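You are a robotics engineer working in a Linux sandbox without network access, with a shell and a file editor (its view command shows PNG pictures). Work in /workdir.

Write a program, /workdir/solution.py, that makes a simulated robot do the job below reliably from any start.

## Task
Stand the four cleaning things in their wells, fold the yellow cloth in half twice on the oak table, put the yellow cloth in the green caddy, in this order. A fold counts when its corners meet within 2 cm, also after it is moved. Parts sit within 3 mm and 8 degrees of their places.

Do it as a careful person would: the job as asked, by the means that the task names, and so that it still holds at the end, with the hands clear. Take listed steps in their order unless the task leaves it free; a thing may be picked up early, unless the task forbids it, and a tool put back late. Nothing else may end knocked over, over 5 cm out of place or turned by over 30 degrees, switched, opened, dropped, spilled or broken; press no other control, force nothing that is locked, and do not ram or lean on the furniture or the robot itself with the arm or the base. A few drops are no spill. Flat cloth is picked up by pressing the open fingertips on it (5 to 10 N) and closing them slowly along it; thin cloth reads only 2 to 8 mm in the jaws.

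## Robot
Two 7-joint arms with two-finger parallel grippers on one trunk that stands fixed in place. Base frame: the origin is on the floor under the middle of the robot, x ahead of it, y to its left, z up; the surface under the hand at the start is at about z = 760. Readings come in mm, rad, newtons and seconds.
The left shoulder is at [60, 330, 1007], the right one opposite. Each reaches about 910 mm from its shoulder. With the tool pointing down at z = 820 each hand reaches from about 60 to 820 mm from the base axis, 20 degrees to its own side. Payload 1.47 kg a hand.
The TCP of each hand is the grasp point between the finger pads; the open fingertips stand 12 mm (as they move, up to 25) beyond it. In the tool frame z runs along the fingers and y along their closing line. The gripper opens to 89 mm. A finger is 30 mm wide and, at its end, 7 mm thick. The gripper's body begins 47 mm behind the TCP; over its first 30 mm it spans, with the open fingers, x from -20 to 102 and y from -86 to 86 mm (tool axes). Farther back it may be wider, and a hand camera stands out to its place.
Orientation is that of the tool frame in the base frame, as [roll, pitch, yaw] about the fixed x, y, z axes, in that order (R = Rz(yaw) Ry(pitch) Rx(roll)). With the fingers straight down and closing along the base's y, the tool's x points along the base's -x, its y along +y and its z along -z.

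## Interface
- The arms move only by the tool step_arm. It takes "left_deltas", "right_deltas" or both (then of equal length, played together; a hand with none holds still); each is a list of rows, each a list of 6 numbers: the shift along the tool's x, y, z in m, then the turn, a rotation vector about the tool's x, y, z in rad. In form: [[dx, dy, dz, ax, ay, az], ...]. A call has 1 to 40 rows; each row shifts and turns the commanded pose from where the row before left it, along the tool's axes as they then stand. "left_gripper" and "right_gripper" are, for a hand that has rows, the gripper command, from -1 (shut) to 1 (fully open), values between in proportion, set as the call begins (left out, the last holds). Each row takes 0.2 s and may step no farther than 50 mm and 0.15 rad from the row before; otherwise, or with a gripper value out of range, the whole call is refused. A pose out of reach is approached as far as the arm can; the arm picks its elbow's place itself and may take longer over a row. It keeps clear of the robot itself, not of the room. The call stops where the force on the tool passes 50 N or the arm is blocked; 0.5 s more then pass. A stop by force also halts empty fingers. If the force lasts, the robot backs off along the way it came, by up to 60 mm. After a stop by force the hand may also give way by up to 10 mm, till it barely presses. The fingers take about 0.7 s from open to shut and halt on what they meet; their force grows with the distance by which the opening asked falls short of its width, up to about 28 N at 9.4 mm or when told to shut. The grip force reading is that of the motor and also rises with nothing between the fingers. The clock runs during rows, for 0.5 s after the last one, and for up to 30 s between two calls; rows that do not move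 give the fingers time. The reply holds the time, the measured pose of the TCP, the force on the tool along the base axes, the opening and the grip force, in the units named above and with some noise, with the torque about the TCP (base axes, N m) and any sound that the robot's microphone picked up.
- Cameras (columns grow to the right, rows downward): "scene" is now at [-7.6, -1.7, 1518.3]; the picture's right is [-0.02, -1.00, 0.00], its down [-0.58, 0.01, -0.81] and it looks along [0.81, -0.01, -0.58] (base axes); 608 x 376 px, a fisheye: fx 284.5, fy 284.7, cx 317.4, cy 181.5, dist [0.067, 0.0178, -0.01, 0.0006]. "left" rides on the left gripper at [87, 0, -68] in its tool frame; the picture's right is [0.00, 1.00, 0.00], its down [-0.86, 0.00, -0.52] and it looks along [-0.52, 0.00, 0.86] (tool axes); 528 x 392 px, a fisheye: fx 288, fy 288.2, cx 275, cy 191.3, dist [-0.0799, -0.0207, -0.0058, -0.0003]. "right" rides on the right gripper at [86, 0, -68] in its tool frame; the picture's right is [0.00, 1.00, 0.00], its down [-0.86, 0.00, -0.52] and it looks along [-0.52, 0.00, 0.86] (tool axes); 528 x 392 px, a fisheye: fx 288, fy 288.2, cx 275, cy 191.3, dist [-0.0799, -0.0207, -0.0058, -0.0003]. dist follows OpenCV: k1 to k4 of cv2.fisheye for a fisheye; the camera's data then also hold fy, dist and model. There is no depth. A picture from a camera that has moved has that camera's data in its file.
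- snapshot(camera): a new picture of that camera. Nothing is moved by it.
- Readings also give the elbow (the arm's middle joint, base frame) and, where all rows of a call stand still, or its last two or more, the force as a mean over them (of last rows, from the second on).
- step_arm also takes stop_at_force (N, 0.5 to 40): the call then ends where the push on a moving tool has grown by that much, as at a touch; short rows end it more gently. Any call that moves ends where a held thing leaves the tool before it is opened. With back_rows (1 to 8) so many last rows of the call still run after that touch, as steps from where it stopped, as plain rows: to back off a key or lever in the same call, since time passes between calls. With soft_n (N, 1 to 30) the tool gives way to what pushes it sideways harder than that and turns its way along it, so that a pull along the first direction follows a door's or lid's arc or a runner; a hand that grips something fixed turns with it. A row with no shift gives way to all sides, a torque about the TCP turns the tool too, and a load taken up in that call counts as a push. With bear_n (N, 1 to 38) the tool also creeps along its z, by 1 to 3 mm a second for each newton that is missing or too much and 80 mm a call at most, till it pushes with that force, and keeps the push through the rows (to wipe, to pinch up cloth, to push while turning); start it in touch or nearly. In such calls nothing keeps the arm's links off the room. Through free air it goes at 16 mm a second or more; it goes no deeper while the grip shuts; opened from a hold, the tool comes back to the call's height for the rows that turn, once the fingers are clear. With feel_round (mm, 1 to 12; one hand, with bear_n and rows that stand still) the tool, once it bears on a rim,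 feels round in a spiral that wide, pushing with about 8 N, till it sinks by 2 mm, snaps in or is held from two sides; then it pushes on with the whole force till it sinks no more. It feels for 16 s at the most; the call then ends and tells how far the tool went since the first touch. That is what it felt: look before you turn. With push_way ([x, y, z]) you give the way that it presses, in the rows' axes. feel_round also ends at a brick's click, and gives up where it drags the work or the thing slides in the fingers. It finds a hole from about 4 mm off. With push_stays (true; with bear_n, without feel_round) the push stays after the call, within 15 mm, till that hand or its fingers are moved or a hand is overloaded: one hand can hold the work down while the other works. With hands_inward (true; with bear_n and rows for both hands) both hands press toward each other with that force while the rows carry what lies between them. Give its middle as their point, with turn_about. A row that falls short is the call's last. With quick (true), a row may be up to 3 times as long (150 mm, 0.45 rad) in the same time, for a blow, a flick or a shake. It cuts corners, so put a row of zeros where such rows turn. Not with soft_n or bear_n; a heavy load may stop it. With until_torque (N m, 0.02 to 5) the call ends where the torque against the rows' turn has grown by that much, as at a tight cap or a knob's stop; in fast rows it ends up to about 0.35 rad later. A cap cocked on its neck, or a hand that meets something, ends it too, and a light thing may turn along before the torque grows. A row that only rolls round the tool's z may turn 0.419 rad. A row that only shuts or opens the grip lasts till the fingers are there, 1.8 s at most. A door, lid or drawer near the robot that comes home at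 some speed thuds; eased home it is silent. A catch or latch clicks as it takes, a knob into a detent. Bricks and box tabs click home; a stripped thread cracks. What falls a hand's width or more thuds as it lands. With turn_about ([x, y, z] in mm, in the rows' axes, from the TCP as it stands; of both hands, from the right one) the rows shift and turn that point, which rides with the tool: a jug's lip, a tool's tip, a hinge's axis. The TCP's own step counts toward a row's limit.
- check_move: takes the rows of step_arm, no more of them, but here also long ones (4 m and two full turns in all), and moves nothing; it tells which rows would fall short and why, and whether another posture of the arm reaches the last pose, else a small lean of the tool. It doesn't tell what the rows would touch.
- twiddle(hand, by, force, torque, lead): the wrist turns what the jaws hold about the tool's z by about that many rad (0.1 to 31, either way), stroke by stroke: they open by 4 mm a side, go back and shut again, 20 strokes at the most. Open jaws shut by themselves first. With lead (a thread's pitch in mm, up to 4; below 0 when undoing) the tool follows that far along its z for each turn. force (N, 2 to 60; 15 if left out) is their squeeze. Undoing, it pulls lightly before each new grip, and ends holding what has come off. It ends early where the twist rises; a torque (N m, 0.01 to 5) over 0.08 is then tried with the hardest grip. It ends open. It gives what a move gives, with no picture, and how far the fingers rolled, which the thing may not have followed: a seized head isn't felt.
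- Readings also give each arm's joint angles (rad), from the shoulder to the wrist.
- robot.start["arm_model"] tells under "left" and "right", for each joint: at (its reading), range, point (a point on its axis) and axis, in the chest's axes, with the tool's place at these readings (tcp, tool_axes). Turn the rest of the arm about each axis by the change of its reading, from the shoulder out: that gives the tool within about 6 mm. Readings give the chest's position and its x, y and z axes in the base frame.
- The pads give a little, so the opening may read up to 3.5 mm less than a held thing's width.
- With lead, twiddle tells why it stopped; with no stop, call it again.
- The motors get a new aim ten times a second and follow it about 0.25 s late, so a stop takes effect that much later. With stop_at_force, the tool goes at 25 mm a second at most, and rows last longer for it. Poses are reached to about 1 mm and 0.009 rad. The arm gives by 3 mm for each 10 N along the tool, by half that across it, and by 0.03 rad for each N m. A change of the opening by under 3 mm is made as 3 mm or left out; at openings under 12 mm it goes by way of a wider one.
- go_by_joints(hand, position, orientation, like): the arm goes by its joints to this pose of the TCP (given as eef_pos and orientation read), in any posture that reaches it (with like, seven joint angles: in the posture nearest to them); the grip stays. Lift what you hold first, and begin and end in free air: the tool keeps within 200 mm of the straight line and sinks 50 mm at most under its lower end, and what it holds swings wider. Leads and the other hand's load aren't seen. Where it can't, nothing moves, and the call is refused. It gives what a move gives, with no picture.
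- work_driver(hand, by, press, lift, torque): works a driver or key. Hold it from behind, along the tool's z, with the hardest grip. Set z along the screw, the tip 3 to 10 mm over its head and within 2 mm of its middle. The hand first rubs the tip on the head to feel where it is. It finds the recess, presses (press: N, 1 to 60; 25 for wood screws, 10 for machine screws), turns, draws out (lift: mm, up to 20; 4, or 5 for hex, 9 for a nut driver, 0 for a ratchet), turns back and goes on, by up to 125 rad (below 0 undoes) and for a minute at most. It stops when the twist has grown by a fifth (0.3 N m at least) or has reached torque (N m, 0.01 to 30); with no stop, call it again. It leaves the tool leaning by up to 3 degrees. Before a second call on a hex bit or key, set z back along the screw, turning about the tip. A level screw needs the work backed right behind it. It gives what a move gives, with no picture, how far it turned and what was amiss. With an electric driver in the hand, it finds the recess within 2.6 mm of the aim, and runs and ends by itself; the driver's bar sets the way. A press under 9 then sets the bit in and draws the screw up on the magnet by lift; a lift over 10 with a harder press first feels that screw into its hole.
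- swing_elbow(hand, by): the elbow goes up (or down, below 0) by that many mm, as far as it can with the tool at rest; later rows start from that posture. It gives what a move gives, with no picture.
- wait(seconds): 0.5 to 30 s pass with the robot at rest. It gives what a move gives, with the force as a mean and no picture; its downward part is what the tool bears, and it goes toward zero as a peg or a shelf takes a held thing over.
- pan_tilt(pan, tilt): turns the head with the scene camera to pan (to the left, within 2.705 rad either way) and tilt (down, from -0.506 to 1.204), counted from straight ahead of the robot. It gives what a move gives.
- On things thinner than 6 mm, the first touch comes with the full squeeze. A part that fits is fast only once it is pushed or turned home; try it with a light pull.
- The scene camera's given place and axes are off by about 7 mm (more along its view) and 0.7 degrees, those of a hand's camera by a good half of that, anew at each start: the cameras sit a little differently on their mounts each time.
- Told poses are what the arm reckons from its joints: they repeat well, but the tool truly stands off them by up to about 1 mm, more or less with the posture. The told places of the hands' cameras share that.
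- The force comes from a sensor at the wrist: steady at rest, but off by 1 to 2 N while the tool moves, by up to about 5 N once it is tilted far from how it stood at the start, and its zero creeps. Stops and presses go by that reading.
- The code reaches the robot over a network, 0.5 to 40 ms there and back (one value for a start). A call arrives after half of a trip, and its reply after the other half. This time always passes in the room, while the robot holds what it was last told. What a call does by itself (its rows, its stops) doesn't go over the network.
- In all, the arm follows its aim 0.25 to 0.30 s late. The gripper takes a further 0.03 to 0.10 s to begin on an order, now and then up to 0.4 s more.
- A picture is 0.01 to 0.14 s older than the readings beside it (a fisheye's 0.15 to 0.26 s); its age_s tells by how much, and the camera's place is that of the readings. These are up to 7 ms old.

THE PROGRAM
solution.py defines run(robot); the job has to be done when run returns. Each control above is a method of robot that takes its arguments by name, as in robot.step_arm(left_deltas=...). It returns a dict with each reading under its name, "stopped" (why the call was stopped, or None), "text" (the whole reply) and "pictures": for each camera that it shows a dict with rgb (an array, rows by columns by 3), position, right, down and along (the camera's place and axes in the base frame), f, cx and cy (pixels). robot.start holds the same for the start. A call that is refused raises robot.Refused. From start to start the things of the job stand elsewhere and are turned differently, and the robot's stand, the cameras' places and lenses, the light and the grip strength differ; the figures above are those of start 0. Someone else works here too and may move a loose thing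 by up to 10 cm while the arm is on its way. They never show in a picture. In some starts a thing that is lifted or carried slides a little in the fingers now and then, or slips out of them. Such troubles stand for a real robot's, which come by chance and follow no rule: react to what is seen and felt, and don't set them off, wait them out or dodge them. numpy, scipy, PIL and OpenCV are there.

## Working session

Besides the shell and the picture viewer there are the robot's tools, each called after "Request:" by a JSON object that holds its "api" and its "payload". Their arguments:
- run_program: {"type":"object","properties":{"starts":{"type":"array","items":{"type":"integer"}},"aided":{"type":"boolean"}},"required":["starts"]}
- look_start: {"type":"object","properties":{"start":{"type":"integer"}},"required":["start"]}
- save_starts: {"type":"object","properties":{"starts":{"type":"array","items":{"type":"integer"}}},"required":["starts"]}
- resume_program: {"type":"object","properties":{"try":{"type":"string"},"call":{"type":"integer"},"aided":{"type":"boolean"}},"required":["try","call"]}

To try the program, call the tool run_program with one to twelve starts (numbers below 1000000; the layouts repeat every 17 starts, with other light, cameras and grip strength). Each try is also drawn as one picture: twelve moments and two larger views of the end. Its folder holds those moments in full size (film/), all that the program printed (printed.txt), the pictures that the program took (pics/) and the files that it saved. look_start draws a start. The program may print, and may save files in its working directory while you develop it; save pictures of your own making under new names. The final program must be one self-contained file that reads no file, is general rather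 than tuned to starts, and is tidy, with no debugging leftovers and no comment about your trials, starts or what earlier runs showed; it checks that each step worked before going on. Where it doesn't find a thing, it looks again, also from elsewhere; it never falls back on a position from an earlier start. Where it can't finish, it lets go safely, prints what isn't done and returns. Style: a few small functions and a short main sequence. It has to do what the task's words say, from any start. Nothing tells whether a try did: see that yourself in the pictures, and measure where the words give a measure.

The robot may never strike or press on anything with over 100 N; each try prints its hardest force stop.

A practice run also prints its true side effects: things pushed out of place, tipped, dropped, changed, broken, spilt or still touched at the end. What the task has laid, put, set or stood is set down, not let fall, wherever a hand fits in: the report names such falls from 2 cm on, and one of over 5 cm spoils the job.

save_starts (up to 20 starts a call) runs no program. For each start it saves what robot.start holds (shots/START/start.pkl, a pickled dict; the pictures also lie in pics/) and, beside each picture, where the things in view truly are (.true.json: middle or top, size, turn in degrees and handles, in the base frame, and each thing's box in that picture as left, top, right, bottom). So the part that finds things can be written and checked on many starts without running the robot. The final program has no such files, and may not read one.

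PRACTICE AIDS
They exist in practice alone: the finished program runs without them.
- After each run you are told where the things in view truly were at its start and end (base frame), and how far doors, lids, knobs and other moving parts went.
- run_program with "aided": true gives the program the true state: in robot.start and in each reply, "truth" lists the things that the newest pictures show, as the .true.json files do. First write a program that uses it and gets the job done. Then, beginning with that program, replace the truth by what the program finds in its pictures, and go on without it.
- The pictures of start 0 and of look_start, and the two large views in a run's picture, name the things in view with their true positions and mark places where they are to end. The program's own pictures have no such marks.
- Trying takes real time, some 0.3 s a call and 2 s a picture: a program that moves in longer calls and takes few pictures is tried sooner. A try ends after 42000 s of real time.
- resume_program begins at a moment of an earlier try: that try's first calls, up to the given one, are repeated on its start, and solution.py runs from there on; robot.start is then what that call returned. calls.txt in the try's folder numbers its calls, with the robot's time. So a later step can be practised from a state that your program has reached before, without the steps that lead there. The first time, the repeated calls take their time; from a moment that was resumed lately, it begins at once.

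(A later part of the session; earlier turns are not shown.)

```bash
cd /workdir && wc -l src/*.py && cat mk.sh
```

```text
  293 src/p1.py
  141 src/p2.py
  176 src/p3.py
   98 src/p4.py
  398 src/p5.py
   37 src/p6.py
 1143 total
#!/bin/bash
# usage: mk.sh [dev main]
cd /workdir
if [ -z "$1" ]; then cat src/p?.py > solution.py; else cat src/p?.py dev/shim.py dev/$1.py > solution.py; fi
python -c "import ast;ast.parse(open('solution.py').read())" && wc -l solution.py
```

```bash
cd /workdir && cat src/p1.py src/p2.py
```

```text
"""Stand the cleaning things in their wells, fold the cloth twice and lay it in the caddy.

Lengths are in mm and angles in rad, in the robot's base frame. A hand pose is the vector
(x, y, z, yaw, lean x, lean y); at yaw 0 the hand's camera is on the side toward the robot.
"""
import contextlib
import copy
import itertools
from collections import namedtuple

import cv2
import numpy as np
from numpy import pi
from numpy.linalg import norm
from scipy.optimize import least_squares
from scipy.spatial.transform import Rotation

LEFT, RIGHT = BOTH = ('left', 'right')
SHOULDER = {LEFT: np.array([60., 330, 1007]), RIGHT: np.array([60., -330, 1007])}
CAMERA = np.array([87., 0, -68])     # in the tool's axes
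TABLE, TRAY, RIM = 760., 764., 786.  # heights of the table, the caddy's floor and its rim
WELL_ROW = -94.4                     # along the caddy, from its middle

# grip: height of the grip; well: place across the caddy; profile: (height, radius);
# marks: (height, colours seen there), the first one on the top.
Item = namedtuple('Item', 'name grip well profile marks')
ITEMS = (
    Item('lens brush', 50, -77.2, ((0, 8.8), (1, 9), (40, 8.8), (60, 7), (72, 9.8), (80, 10.5), (87, 8.3), (90, 4.5)),
         ((88, 'dark'), (76, 'dark'), (40, 'red'), (25, 'red'), (10, 'red'))),
    Item('swab tube', 62, -36.4, ((0, 11.8), (1, 12), (74, 12), (75, 12.5), (86, 12.5), (88, 11.5)),
         ((88, 'orange'), (82, 'orange'), (68, 'white'), (40, 'white orange'), (7, 'white'))),
    Item('alcohol bottle', 56, 11.6, ((0, 13.7), (3, 15), (60, 15), (70, 9.5), (89, 9.5), (90, 9.2)),
         ((90, 'white'), (83, 'white'), (55, 'teal brown'), (30, 'teal brown'), (6, 'brown'))),
    Item('screen spray', 78, 66.4, ((0, 17.3), (2, 18), (84, 18), (92, 9.5), (114, 9.5), (116, 8.5)),
         ((116, 'blue'), (106, 'blue'), (76, 'white'), (40, 'white blue'), (7, 'white'))),
)


class Failed(Exception):
    """A step did not work."""


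# ---------------------------------------------------------------- geometry

def unit(v):
    return np.asarray(v, float) / norm(v)


def angle(v):
    return np.arctan2(v[1], v[0])


def heading(a):
    return np.stack([np.cos(a), np.sin(a)], -1)


def turned(v, a):
    return np.asarray(v, float) @ np.array([heading(a), heading(a + pi / 2)])


def wrap(a, low=-pi, period=2 * pi):
    return (a - low) % period + low


def at_height(xy, z):
    xy = np.asarray(xy, float)
    return np.concatenate([xy, (0 * xy[..., 0] + z)[..., None]], -1)


def grid(centre, half, step=1.):
    """The points of a square, indexed by x and y."""
    s = np.arange(-half, half + step / 2, step)
    return np.stack(np.meshgrid(centre[0] + s, centre[1] + s, indexing='ij'), -1)


def peak(score):
    return np.unravel_index(score.argmax(), score.shape)


# ---------------------------------------------------------------- seeing

def colour_masks(rgb):
    """Sorts pixels by their channels' ratios and by their brightness against the table's."""
    r, g, b = cv2.split(cv2.GaussianBlur(rgb, (0, 0), .8) + 2)
    wood = (g < .58 * r) & (b < .36 * g)
    light = np.maximum(r, b) / (np.median(r[wood]) if wood.any() else 90)
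    g, b = g / r, b / g
    return dict(
        wood=wood, red=(g < .3) & (b > .3), brown=(g < .62) & (light < .64),
        orange=(g > .35) & (g < .7) & (b > .2) & (light > .65),
        white=(g > .57) & (g < 1.15) & (b > .62) & (b < 1.25) & (light > .5),
        dark=(g > .55) & (g < 1.2) & (b > .6) & (light < .62) & (light > .06),
        blue=(g > .9) & (b > 1.25), teal=(g > 1.05) & (b > .8) & (b < 1.3),
        green=(g > 1.2) & (b < .9), yellow=(g > .64) & (g < 1.1) & (b < np.where(light > .62, .55, .42)))


class View:
    """A picture of a hand's camera with that camera's place."""

    def __init__(self, picture, opening):
        self.rgb = picture['rgb'].astype(np.float32)
        self.place = np.array(picture['position'], float)
        u, _, v = np.linalg.svd(np.column_stack([picture[k] for k in ('right', 'down', 'along')]))
        self.axes = u @ v
        self.focal = np.array([picture['f'], picture['fy']])
        self.centre = np.array([picture['cx'], picture['cy']])
        self.angles = np.linspace(0, 1.05, 500)
        self.radii = self.angles * np.polyval([*picture['dist'][::-1], 1], self.angles ** 2)
        rows, columns = np.indices(self.rgb.shape[:2])
        below, aside = rows - self.centre[1] - 28, abs(columns - self.centre[0])
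        fingers = (aside < 16 + 1.3 * opening + .6 * below) & ((aside > 1.1 * opening - 8) | (below > 70))
        self.clear = np.uint8(~((below > 0) & fingers | (below > 105)))
        self.masks = colour_masks(self.rgb)
        smooth = cv2.GaussianBlur(self.rgb, (0, 0), .6) + 4
        self.tone = np.dstack([smooth / smooth.sum(2, keepdims=True), .2 * np.log(smooth.sum(2))])

    def hide(self, points):
        """Leaves out what lies behind these points."""
        cv2.fillConvexPoly(self.clear, cv2.convexHull(np.int32(self.pixels(points).clip(-2000, 2000))), 0)

    def corrected(self, mount):
        """The view with the camera shifted and turned on its mount."""
        view = copy.copy(self)
        view.place = self.place + self.axes @ mount[:3]
        view.axes = self.axes @ Rotation.from_rotvec(mount[3:] / 300).as_matrix()
        return view

    def pixels(self, points):
        v = (points - self.place) @ self.axes
        r = np.hypot(v[..., 0], v[..., 1]) + 1e-9
        bent = np.interp(np.arctan2(r, v[..., 2]), self.angles, self.radii, right=9)
        return v[..., :2] * (bent / r)[..., None] * self.focal + self.centre

    def on_table(self, pixels):
        w = (pixels - self.centre) / self.focal
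        r = norm(w, axis=-1, keepdims=True) + 1e-9
        a = np.interp(r, self.radii, self.angles)
        ray = np.concatenate([w * np.sin(a) / r, np.cos(a)], -1) @ self.axes.T
        return self.place[:2] + ray[..., :2] * (TABLE - self.place[2]) / ray[..., 2:]

    def sample(self, image, points):
        """The values of an image of this view at a two-dimensional array of points."""
        return cv2.remap(np.float32(image), np.float32(self.pixels(points)), None, cv2.INTER_LINEAR)

    def colour(self, names):
        """The mask of the unhidden pixels that have one of the named colours."""
        return np.any([self.masks[name] for name in names.split()], 0) * self.clear

    def map(self, names, xy, z):
        """Where, of a grid of places at one height, the named colours are seen."""
        return self.sample(self.colour(names), at_height(xy, z))


def grain_matches(a, b, centre, half=200):
    """Pairs of pixels at which two views show the same grain of the table."""
    xy = grid(centre, half)
    bare = a.map('wood', xy, TABLE) * b.map('wood', xy, TABLE)
    grain = [v.sample(v.rgb[..., :2].sum(2), at_height(xy, TABLE)) for v in (a, b)]
    grain = [cv2.GaussianBlur(g, (0, 0), 1) / (cv2.GaussianBlur(g, (0, 0), 8) + 5) for g in grain]
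    pairs = []
    for i, j in itertools.product(range(40, 2 * half - 40, 24), repeat=2):
        patch = np.s_[i - 24:i + 25, j - 24:j + 25]
        if bare[patch].mean() > .93:
            score = cv2.matchTemplate(grain[1][i - 40:i + 41, j - 40:j + 41], grain[0][patch], cv2.TM_CCOEFF_NORMED)
            if score.max() > .7:
                pairs.append([a.pixels(at_height(xy[i, j], TABLE)),
                              b.pixels(at_height(xy[i, j] + peak(score) - 16, TABLE))])
    return np.reshape(pairs, (-1, 2, 2))


def fit_mount(views, centre):
    """The error of a camera's mount that makes its views agree on the table's grain."""
    matches = [(a, b, grain_matches(a, b, centre)) for a, b in itertools.combinations(views, 2)]

    def misfit(mount):
        apart = [a.corrected(mount).on_table(m[:, 0]) - b.corrected(mount).on_table(m[:, 1]) for a, b, m in matches]
        return np.concatenate([np.concatenate(apart).ravel(), mount / 4])
    return least_squares(misfit, np.zeros(6), loss='soft_l1', f_scale=.7).x


def edge_strength(view, points, normals, weights, shifts):
    """For each shift of an outline, how strongly the picture changes across it."""
    points = points + at_height(shifts.reshape(-1, 1, 2), 0)
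    inner, outer = (view.sample(view.rgb, points + at_height(side * normals, 0)) for side in (-.7, .7))
    change = np.sqrt(norm((inner - outer) * [.6, .8, 1.4], axis=2) + 4)
    return (change @ weights).reshape(shifts.shape[:-1])


def silhouette(view, item, foot):
    """Points and outward normals of the outline that an upright item shows to a view."""
    height, radius = np.transpose(item.profile)
    z = np.unique(np.r_[np.arange(0, height[-1], 2.), height])
    r, z = np.interp(z, height, radius), z + foot[2]
    scale = (view.place[2] - foot[2]) / (view.place[2] - z)
    middles, radii = (foot - view.place)[:2] * scale[:, None], r * scale
    around = heading(np.linspace(0, 2 * pi, 72, endpoint=False))
    rings = middles[:, None] + radii[:, None, None] * around
    ring, k = np.nonzero((norm(rings[:, :, None] - middles, axis=3) > radii - .02).all(2))
    return at_height(foot[:2] + r[ring, None] * around[k], z[ring]), around[k]


def likeness(view, item, xy, base):
    """For a grid of places, how well a view shows the item's colours there, set off from both sides."""
    toward = view.place[:2] - xy
    toward /= norm(toward, axis=2, keepdims=True) + 1e-9
    aside, marks = turned(toward, pi / 2), []
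    for k, (z, names) in enumerate(item.marks):
        r = np.interp(z, *np.transpose(item.profile))
        front = xy + (k > 0) * r * toward
        on, *beside = (view.sample(view.tone, at_height(front + side * max(r + 7, 15) * aside, base + z))
                       for side in (0, 1, -1))
        contrast = norm(beside - on, axis=3).min(0)
        mark = view.map(names, front, base + z) * (contrast / .14).clip(0, 1)
        marks.append(.6 * mark + .4 * cv2.dilate(mark, None))
    ground = np.maximum(*(view.map('wood orange', xy + side * aside, base) for side in (26, -26)))
    return cv2.GaussianBlur(marks[0] ** .5 * np.mean(marks[1:], 0) ** 1.5 * (1 + np.maximum(ground, base > TABLE)) / 2, (0, 0), 1)


def fit_item(views, item, foot, up_to=120, half=8):
    """The foot of an upright item, refined on its outline up to a height."""
    for shifts in (grid((0, 0), half, .8), grid((0, 0), 1.2, .1)):
        outlines = [silhouette(view, item, foot) for view in views]
        strength = sum(edge_strength(view, points, normals, points[:, 2] < foot[2] + up_to, shifts)
                       for view, (points, normals) in zip(views, outlines))
        foot = foot + at_height(shifts[peak(strength)], 0)
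    return foot


def find_item(views, item, centre, half, caddy):
    """The foot of an item that stands on the table within a square, or None."""
    xy = grid(centre, half, 2)
    scores = [likeness(view, item, xy, TABLE) * ~caddy.covers(xy) for view in views]
    best = peak(np.sum(np.power(scores, 3), 0))
    seen = [view for view, score in zip(views, scores) if score[best] > .42]
    return fit_item(seen, item, at_height(xy[best], TABLE)) if seen else None


class Caddy(namedtuple('Caddy', 'middle yaw')):
    """The caddy's place; its yaw points from the wells to the tray."""

    def point(self, along, across=0.):
        return self.middle + turned(np.stack(np.broadcast_arrays(along, across), -1), self.yaw)

    def well(self, item):
        return self.point(WELL_ROW, item.well)

    def covers(self, xy):
        return (abs(turned(xy - self.middle, -self.yaw)) < [126, 96]).all(-1)

    def outline(self):
        """Points and outward normals of the wells' mouths and of the foam around them."""
        around, s = heading(np.linspace(0, 2 * pi, 48, endpoint=False)), np.linspace(-.85, .85, 24)
        points = [self.well(item) + (width_of(item) / 2 + .5) * around for item in ITEMS]
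        normals = [around] * len(ITEMS)
        for side in (-1, 1):
            points += [self.point(WELL_ROW + 28.4 * side, 92 * s), self.point(WELL_ROW + 28 * s, 92.4 * side)]
            normals += [heading(self.yaw + a + 0 * s) for a in (0, pi / 2)]
        return at_height(np.concatenate(points), RIM), np.concatenate(normals)


def width_of(item):
    return 2 * item.profile[1][1]


def fit_caddy(views, caddy, half):
    """The caddy's place, refined on the edges that the views show."""
    for half, step in ((half, 1), (1.6, .2)):
        shifts, points = grid((0, 0), half, step), caddy.outline()[0]
        seen = [view.sample(cv2.erode(view.clear, np.ones((9, 9))), points[None])[0] for view in views]
        turns = [Caddy(caddy.point(WELL_ROW) - WELL_ROW * heading(yaw), yaw)
                 for yaw in caddy.yaw + np.arange(-4, 5) * step / 90]
        strength = np.array([sum(edge_strength(view, *c.outline(), weights, shifts)
                                 for view, weights in zip(views, seen)) for c in turns])
        k, i, j = peak(strength)
        caddy = Caddy(turns[k].middle + shifts[i, j], turns[k].yaw)
    return caddy


def find_caddy(views, centre, half, yaws=np.arange(0, 2 * pi, .05)):
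    """The caddy with its middle within a square, or None. A part of it may be hidden."""
    xy, local = grid(centre, half + 172, 4), grid((0, 0), 172, 4)
    green, dark, yellow = (np.mean([v.map(c, xy, RIM) for v in views], 0) for c in ('green', 'dark', 'yellow'))
    foreign = np.mean([v.sample(v.clear, at_height(xy, RIM)) for v in views], 0) - green - dark - yellow
    scores = []
    for yaw in yaws:
        inside = Caddy(0, yaw).covers(local)
        tray = inside & (local @ heading(yaw) > -66)
        parts = ((green, 2. * tray - 1), (dark, .5 * (inside & ~tray)), (foreign, -1. * inside))
        scores.append(sum(cv2.matchTemplate(seen, np.float32(part), cv2.TM_CCORR) for seen, part in parts))
    k, i, j = peak(np.array(scores))
    if scores[k][i, j] < 400:
        return None
    return fit_caddy(views, Caddy(grid(centre, half, 4)[i, j], yaws[k]), 11)


# ---------------------------------------------------------------- moving

def pose(point, yaw, lean=(0, 0)):
    return np.array([*point, yaw, *lean], float)


ACROSS = -1.5 * pi  # the yaw that closes along x with the camera on the right
PARKED = {LEFT: (pose((470, 130, 1000), ACROSS), [-.4, .2, .9, 1.8, -.1, 1.3, -1]),
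          RIGHT: (pose((540, -560, 1000), -pi), [.3, .4, -.9, 1.6, .3, 1.3, -.6])}


def tool_axes(q):
    leaning = Rotation.from_rotvec([q[5], -q[4], 0]) * Rotation.from_rotvec([0, 0, q[3]])
    return leaning.as_matrix() @ np.diag([-1., 1, -1])


def pose_of(point, axes, near):
    """The pose with these tool axes, its yaw within half a turn of `near`."""
    lean = axes[:2, 2] / (norm(axes[:2, 2]) + 1e-12) * np.arccos(np.clip(-axes[2, 2], -1, 1))
    return pose(point, wrap(-angle(tool_axes(pose(point, 0, lean)).T @ axes[:, 0]), near - pi), lean)


def raised(q, by):
    return q + [0, 0, by, 0, 0, 0]


def azimuth(hand, point):
    return angle(point[:2] - SHOULDER[hand][:2])


def stretch_of(hand, q):
    """How far the wrist is from the shoulder; the arm allows 645 mm."""
    z = tool_axes(q)[:, 2]
    wrist = q[:3] - 247 * z - SHOULDER[hand]
    return np.hypot(wrist @ z, norm(wrist - (wrist @ z) * z) - 76)


def reaching(hand, point, yaw, lean=(0, 0), part=(0, 0, 0), limit=625):
    """The pose that brings a part of the tool to a point, leaning outward if the arm needs it."""
    for extra in np.arange(0, 1, .02):
        q = pose(point, yaw, lean + extra * heading(azimuth(hand, point)))
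        q[:3] -= tool_axes(q) @ part
        if stretch_of(hand, q) < limit:
            break
    return q


class Arms:
    """The robot with its newest readings. A goal is a dict of poses by hand."""

    def __init__(self, robot):
        self.robot, self.state = robot, robot.start
        self.mounts = {hand: np.zeros(6) for hand in BOTH}

    def read(self, hand, name):
        return np.array(self.state[f'{hand}_{name}'], float)

    def pose(self, hand):
        point = self.read(hand, 'eef_pos')
        roll = self.read(hand, 'joint angles')[6] * (1 if hand == LEFT else -1)
        axes = Rotation.from_euler('xyz', self.read(hand, 'orientation')).as_matrix()
        return pose_of(point, axes, azimuth(hand, point) + roll - pi)

    def step(self, rows, opening=None, **options):
        """Plays rows, given by hand, and returns why they were stopped, or None."""
        for hand in rows:
            options[hand + '_deltas'] = np.array(rows[hand], float).tolist()
            if opening is not None:
                options[hand + '_gripper'] = float(np.clip(opening / 44.4 - 1, -1, 1))
        self.state = self.robot.step_arm(**options)
        return self.state['stopped']

    def stay(self, hands, count=1, **options):
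        return self.step({hand: np.zeros((count, 6)) for hand in hands}, **options)

    def attempt(self, *goals, stride=45, **options):
        """Moves straight from goal to goal and returns why that was stopped, or None."""
        hands = list(goals[0])
        way = [np.array([self.pose(hand) for hand in hands])]
        for goal in goals:
            change = np.array([goal[hand] for hand in hands]) - way[-1]
            count = max(1, *norm(change[:, :3], axis=1) / stride, *norm(change[:, 3:], axis=1) / .125)
            way += list(np.linspace(way[-1], way[-1] + change, int(np.ceil(count)) + 1)[1:])
        rows = np.array([[[*tool_axes(a).T @ (b - a)[:3] / 1000,
                           *Rotation.from_matrix(tool_axes(a).T @ tool_axes(b)).as_rotvec()]
                          for a, b in zip(before, after)] for before, after in zip(way, way[1:])])
        for first in range(0, len(rows), 40):
            if self.step(dict(zip(hands, rows[first:first + 40].swapaxes(0, 1))), **options):
                break
        return self.state['stopped']

    def move(self, *goals, **options):
        """Moves through the goals and makes sure of the last one."""
        for way in (goals, goals[-1:]):
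            stopped = self.attempt(*way, **options)
            if stopped and 'left the tool' in stopped:
                stopped = self.attempt(*way, **options)
            if stopped:
                raise Failed(f'the arm was stopped ({stopped})')
            short = max(norm((self.pose(hand) - q)[:3]) for hand, q in goals[-1].items())
            if short < 12:
                return
        raise Failed('a place is out of reach')

    def lift(self, hands, by, **options):
        poses = {hand: raised(self.pose(hand), by) for hand in hands}
        self.move({hand: reaching(hand, q[:3], q[3], q[4:], limit=642) for hand, q in poses.items()}, **options)

    def park(self, hand):
        """Takes a hand aside and gives its arm a posture that is far from the joints' ends."""
        q, joints = PARKED[hand]
        orientation = Rotation.from_matrix(tool_axes(q)).as_euler('xyz').tolist()
        with contextlib.suppress(Failed):
            self.move({hand: q})
        with contextlib.suppress(self.robot.Refused):
            self.state = self.robot.go_by_joints(hand=hand, position=q[:3].tolist(), orientation=orientation, like=joints)

    def look(self, hand):
        self.robot.wait(seconds=.5)
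        picture = self.robot.snapshot(camera=hand)['pictures'][hand]
        return View(picture, self.read(hand, 'grip_width')).corrected(self.mounts[hand])


def viewpoint(hand, xy, z, yaw):
    """The pose whose camera looks nearly straight down from this place."""
    return reaching(hand, at_height(xy, z), yaw, -.4 * heading(yaw), CAMERA)


def survey(arms):
    """Looks over the table from four sides with each hand and calibrates the cameras on that."""
    views = {hand: [] for hand in BOTH}
    arms.lift(BOTH, 60, opening=0)
    for x, y, yaw in ((540, 260, -.5), (590, 230, -pi / 2), (620, 320, -pi), (590, 370, -1.45 * pi)):
        arms.move({LEFT: viewpoint(LEFT, (x, y), 1150, yaw), RIGHT: viewpoint(RIGHT, (x, y - 600), 1150, yaw)})
        for hand in BOTH:
            views[hand].append(arms.look(hand))
    for hand in BOTH:
        arms.mounts[hand] = fit_mount(views[hand], (640, SHOULDER[hand][1] * .9))
    return [view.corrected(arms.mounts[hand]) for hand in BOTH for view in views[hand]]
```

```bash
cd /workdir && cat src/p3.py src/p6.py
```

```text
# ---------------------------------------------------------------- the cleaning things

CRUISE = 890  # a height that clears all four things


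class Bench:
    """What has been seen of the table: its front edge, its bare part, the caddy, the items' feet and the cloth."""

    def __init__(self, arms):
        self.arms = arms
        self.edge = self.bare = self.lane = self.cloth = self.view = self.caddy = self.feet = None

    def look_over(self):
        views = survey(self.arms)
        self.arms.park(RIGHT)
        self.arms.park(LEFT)
        self.edge = front_edge(views)
        self.bare = bare_strips(views, self.edge)
        self.cloth = (self.edge + 160, -250)
        self.caddy = find_caddy(views, (580, 100), 260) or self.search('caddy', find_caddy)
        self.feet = {item: find_item(views[:4], item, (620, 300), 320, self.caddy) for item in ITEMS}

    def search(self, name, find):
        """Looks from one place after another till something is found."""
        for x, y in itertools.product((520, 700), (420, 220, 20)):
            self.arms.move({LEFT: viewpoint(LEFT, (x, y), 1130, -pi)}, opening=0)
            found = find([self.arms.look(LEFT)], (x, y), 220)
            if found is not None:
                return found
        raise Failed(f'the {name} is nowhere to be seen')

    def others(self, item):
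        return {other: foot for other, foot in self.feet.items() if other != item and foot is not None}

    def follow_caddy(self, view, doubt=6):
        """Notes where the caddy is now and tells whether it has been moved."""
        before = self.caddy
        found = find_caddy([view], before.middle, 120, before.yaw + np.arange(-10, 11) * .05) or before
        moved = norm(found.point(WELL_ROW) - before.point(WELL_ROW)) > 20
        self.caddy = found if moved else fit_caddy([view], before, doubt)
        return moved


def holding(item, foot, yaw, lean):
    """The pose that holds an item upright, the hand leaning about its closing line."""
    return pose(foot + [0, 0, item.grip], yaw, -lean * heading(yaw))


def room_for_hand(q, opening, feet):
    """The gap that the hand and its line of sight, coming down to this pose, leave to the items on these feet."""
    gaps = [25]
    for item, foot in feet.items():
        axis = foot + np.outer(np.arange(item.profile[-1][0], -100, -8), [0, 0, 1])
        x, y, z = ((axis - q[:3]) @ tool_axes(q)).T
        across = abs(y) - np.interp(-z, [-25, 0, 40], [opening / 2 + 10, opening / 2 + 25, 86])
        along = np.maximum(-20 - x, x - np.where(z < -38, 105, 20))
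        gaps.extend((np.hypot(across.clip(0), along.clip(0)) - width_of(item) / 2)[z < 35])
        gaps.append(np.hypot(x[0] - np.clip(x[0], 0, 60), y[0]) / 2)
    return min(gaps)


def best_yaw(item, foot, lean, others):
    """The yaw at which the left hand can best hold an item at this place, and how good it is."""
    def worth(turn):
        q = holding(item, foot, outward + turn, lean)
        excess = max(stretch_of(LEFT, raised(q, by)) - 638 for by in (0, 60))
        return room_for_hand(q, width_of(item) + 20, others) - 3 * max(excess, 0) - 2 * abs(turn)
    outward = azimuth(LEFT, foot) - pi
    turn = max(np.linspace(-2.4, 2.4, 33), key=worth)
    return outward + turn, worth(turn)


def above(q, z):
    """The pose at another height, drawn in toward the left shoulder if the arm needs it."""
    q = raised(q, z - q[2])
    while stretch_of(LEFT, q) > 638:
        q[:2] -= 3 * heading(azimuth(LEFT, q))
    return q


def in_jaws(arms, item):
    return abs(arms.read(LEFT, 'grip_width') - width_of(item) + 1) < 3


def pick_item(bench, item):
    """Grips the item where it stands now and lifts it. Returns the hand's lean and the grip's height."""
    arms, others = bench.arms, bench.others(item)
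    for _ in range(6):
        if bench.feet[item] is None:
            bench.feet[item] = bench.search(item.name, lambda views, *square: find_item(views, item, *square, bench.caddy))
        foot, well = bench.feet[item], at_height(bench.caddy.well(item), TRAY)
        lean = max((0, .15, .3, .45), key=lambda a: sum(best_yaw(item, p, a, others)[1] for p in (foot, well)) - 30 * a)
        yaw = best_yaw(item, foot, lean, others)[0]
        arms.move({LEFT: above(holding(item, foot, yaw, lean), CRUISE + 30)}, opening=width_of(item) + 20)
        bench.feet[item] = seen = find_item([arms.look(LEFT)], item, foot, 120, bench.caddy)
        if seen is None or norm(seen - foot) > 8:
            continue
        grip = holding(item, seen, yaw, lean)
        arms.move({LEFT: above(grip, TABLE + item.profile[-1][0] + 35)})
        if not arms.attempt({LEFT: grip}, stride=5, stop_at_force=8):
            arms.stay([LEFT], opening=0)
        height = arms.pose(LEFT)[2] - TABLE
        if not in_jaws(arms, item):
            arms.stay([LEFT], opening=width_of(item) + 20)
        arms.move({LEFT: raised(grip, 40)}, {LEFT: above(grip, CRUISE + item.grip)}, stride=30)
        if in_jaws(arms, item):
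            return lean, height
    raise Failed(f'the {item.name} cannot be picked up')


def insert_item(bench, item, lean, height):
    """Lowers the held item into its well, aiming by one picture of both, and lets go."""
    arms = bench.arms

    def carrying(xy, z):
        return {LEFT: above(pose(at_height(xy, 0), yaw, -lean * heading(yaw)), z + height)}

    def look_past_item(doubt):
        view, foot = arms.look(LEFT), arms.pose(LEFT)[:3] - [0, 0, height]
        seen = fit_item([view], item, foot, 25, 4)
        view.hide(silhouette(view, item, seen)[0])
        return bench.follow_caddy(view, doubt), (foot - seen)[:2]

    for miss in ((0, 0), (0, 0), (0, 0), (1.2, 0), (-1.2, 0), (0, 1.2), (0, -1.2), (2.4, 0), (-2.4, 0)):
        yaw = best_yaw(item, at_height(bench.caddy.well(item), TRAY), lean, bench.others(item))[0]
        arms.move(carrying(bench.caddy.point(-40), CRUISE + 30))
        look_past_item(6)
        arms.move(*(carrying(bench.caddy.well(item), z) for z in (CRUISE, RIM + 14)), stride=30)
        moved, offset = look_past_item(2)
        if not in_jaws(arms, item):
            raise Failed(f'the {item.name} has slipped from the jaws')
        aim = bench.caddy.well(item) + offset + turned(miss, yaw)
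        if not moved:
            arms.attempt(carrying(aim, RIM + 8), carrying(aim, TRAY - 5), stride=2.5, stop_at_force=4)
            if arms.pose(LEFT)[2] < TRAY + height + 8:
                break
            height = arms.pose(LEFT)[2] - RIM
        arms.move(carrying(arms.pose(LEFT)[:2], CRUISE))
    else:
        arms.move(carrying(bench.feet[item][:2], CRUISE))
        raise Failed(f'the {item.name} does not go into its well')
    arms.stay([LEFT], opening=width_of(item) + 14)
    arms.move({LEFT: raised(arms.pose(LEFT), 60)}, {LEFT: above(arms.pose(LEFT), CRUISE + 30)}, stride=25)
    bench.feet[item] = at_height(bench.caddy.well(item), TRAY)


def look_at_caddy(bench, yaw=ACROSS):
    bench.arms.move({LEFT: viewpoint(LEFT, bench.caddy.point(0), 1110, yaw)}, opening=0)
    view = bench.arms.look(LEFT)
    bench.follow_caddy(view)
    return view


def not_in_wells(bench):
    """The items that are seen in their wells from no side."""
    missing = ITEMS
    for yaw in (-pi, ACROSS, -pi / 2):
        if missing:
            view = look_at_caddy(bench, yaw)
            missing = [item for item in missing if likeness(view, item, grid(bench.caddy.well(item), 12, 2), TRAY).max() < .27]
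    return missing


def stand_items(bench):
    """Stands the items in their wells, from the well nearest to the left shoulder outward."""
    items = ITEMS
    for _ in range(2):
        for item in sorted(items, key=lambda item: norm(bench.caddy.well(item) - SHOULDER[LEFT][:2])):
            insert_item(bench, item, *pick_item(bench, item))
        items = not_in_wells(bench)
        if not items:
            return bench.arms.park(LEFT)
        bench.feet.update(dict.fromkeys(items))
    raise Failed(f'the {items[0].name} does not stand in its well')


# ---------------------------------------------------------------- the job

STEPS = (('finding the things', Bench.look_over),
         ('standing the cleaning things in their wells', stand_items),
         ('spreading the cloth', spread),
         ('the first fold', fold_once),
         ('the second fold', fold_again),
         ('putting the cloth in the caddy', put_in_caddy))


def let_go(bench):
    """Sets down on the table whatever the hands still hold, and lifts them."""
    arms = bench.arms
    poses = {hand: arms.pose(hand) for hand in BOTH
             if arms.read(hand, 'grip_width') > 1.2 and arms.read(hand, 'gripper_force') > 12}
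    if poses:
        inward = max(max(0, bench.edge + 40 - q[0]) * (q[2] > CRUISE) for q in poses.values())
        over = {hand: q + [inward, 0, 0, 0, 0, 0] for hand, q in poses.items()}
        arms.attempt(over)
        arms.attempt({hand: raised(q, TABLE + 8 - tips_of(q)[2]) for hand, q in over.items()}, stride=15, stop_at_force=4)
        arms.stay(poses, opening=55)
    for hand in BOTH:
        arms.attempt({hand: raised(arms.pose(hand), max(0, 980 - arms.pose(hand)[2]))})


def run(robot):
    bench = Bench(Arms(robot))
    for k, (_, step) in enumerate(STEPS):
        try:
            step(bench)
        except (Failed, robot.Refused) as trouble:
            print(f'Not done: {", ".join(name for name, _ in STEPS[k:])} ({trouble}).')
            let_go(bench)
            return
    print('Done.')
```

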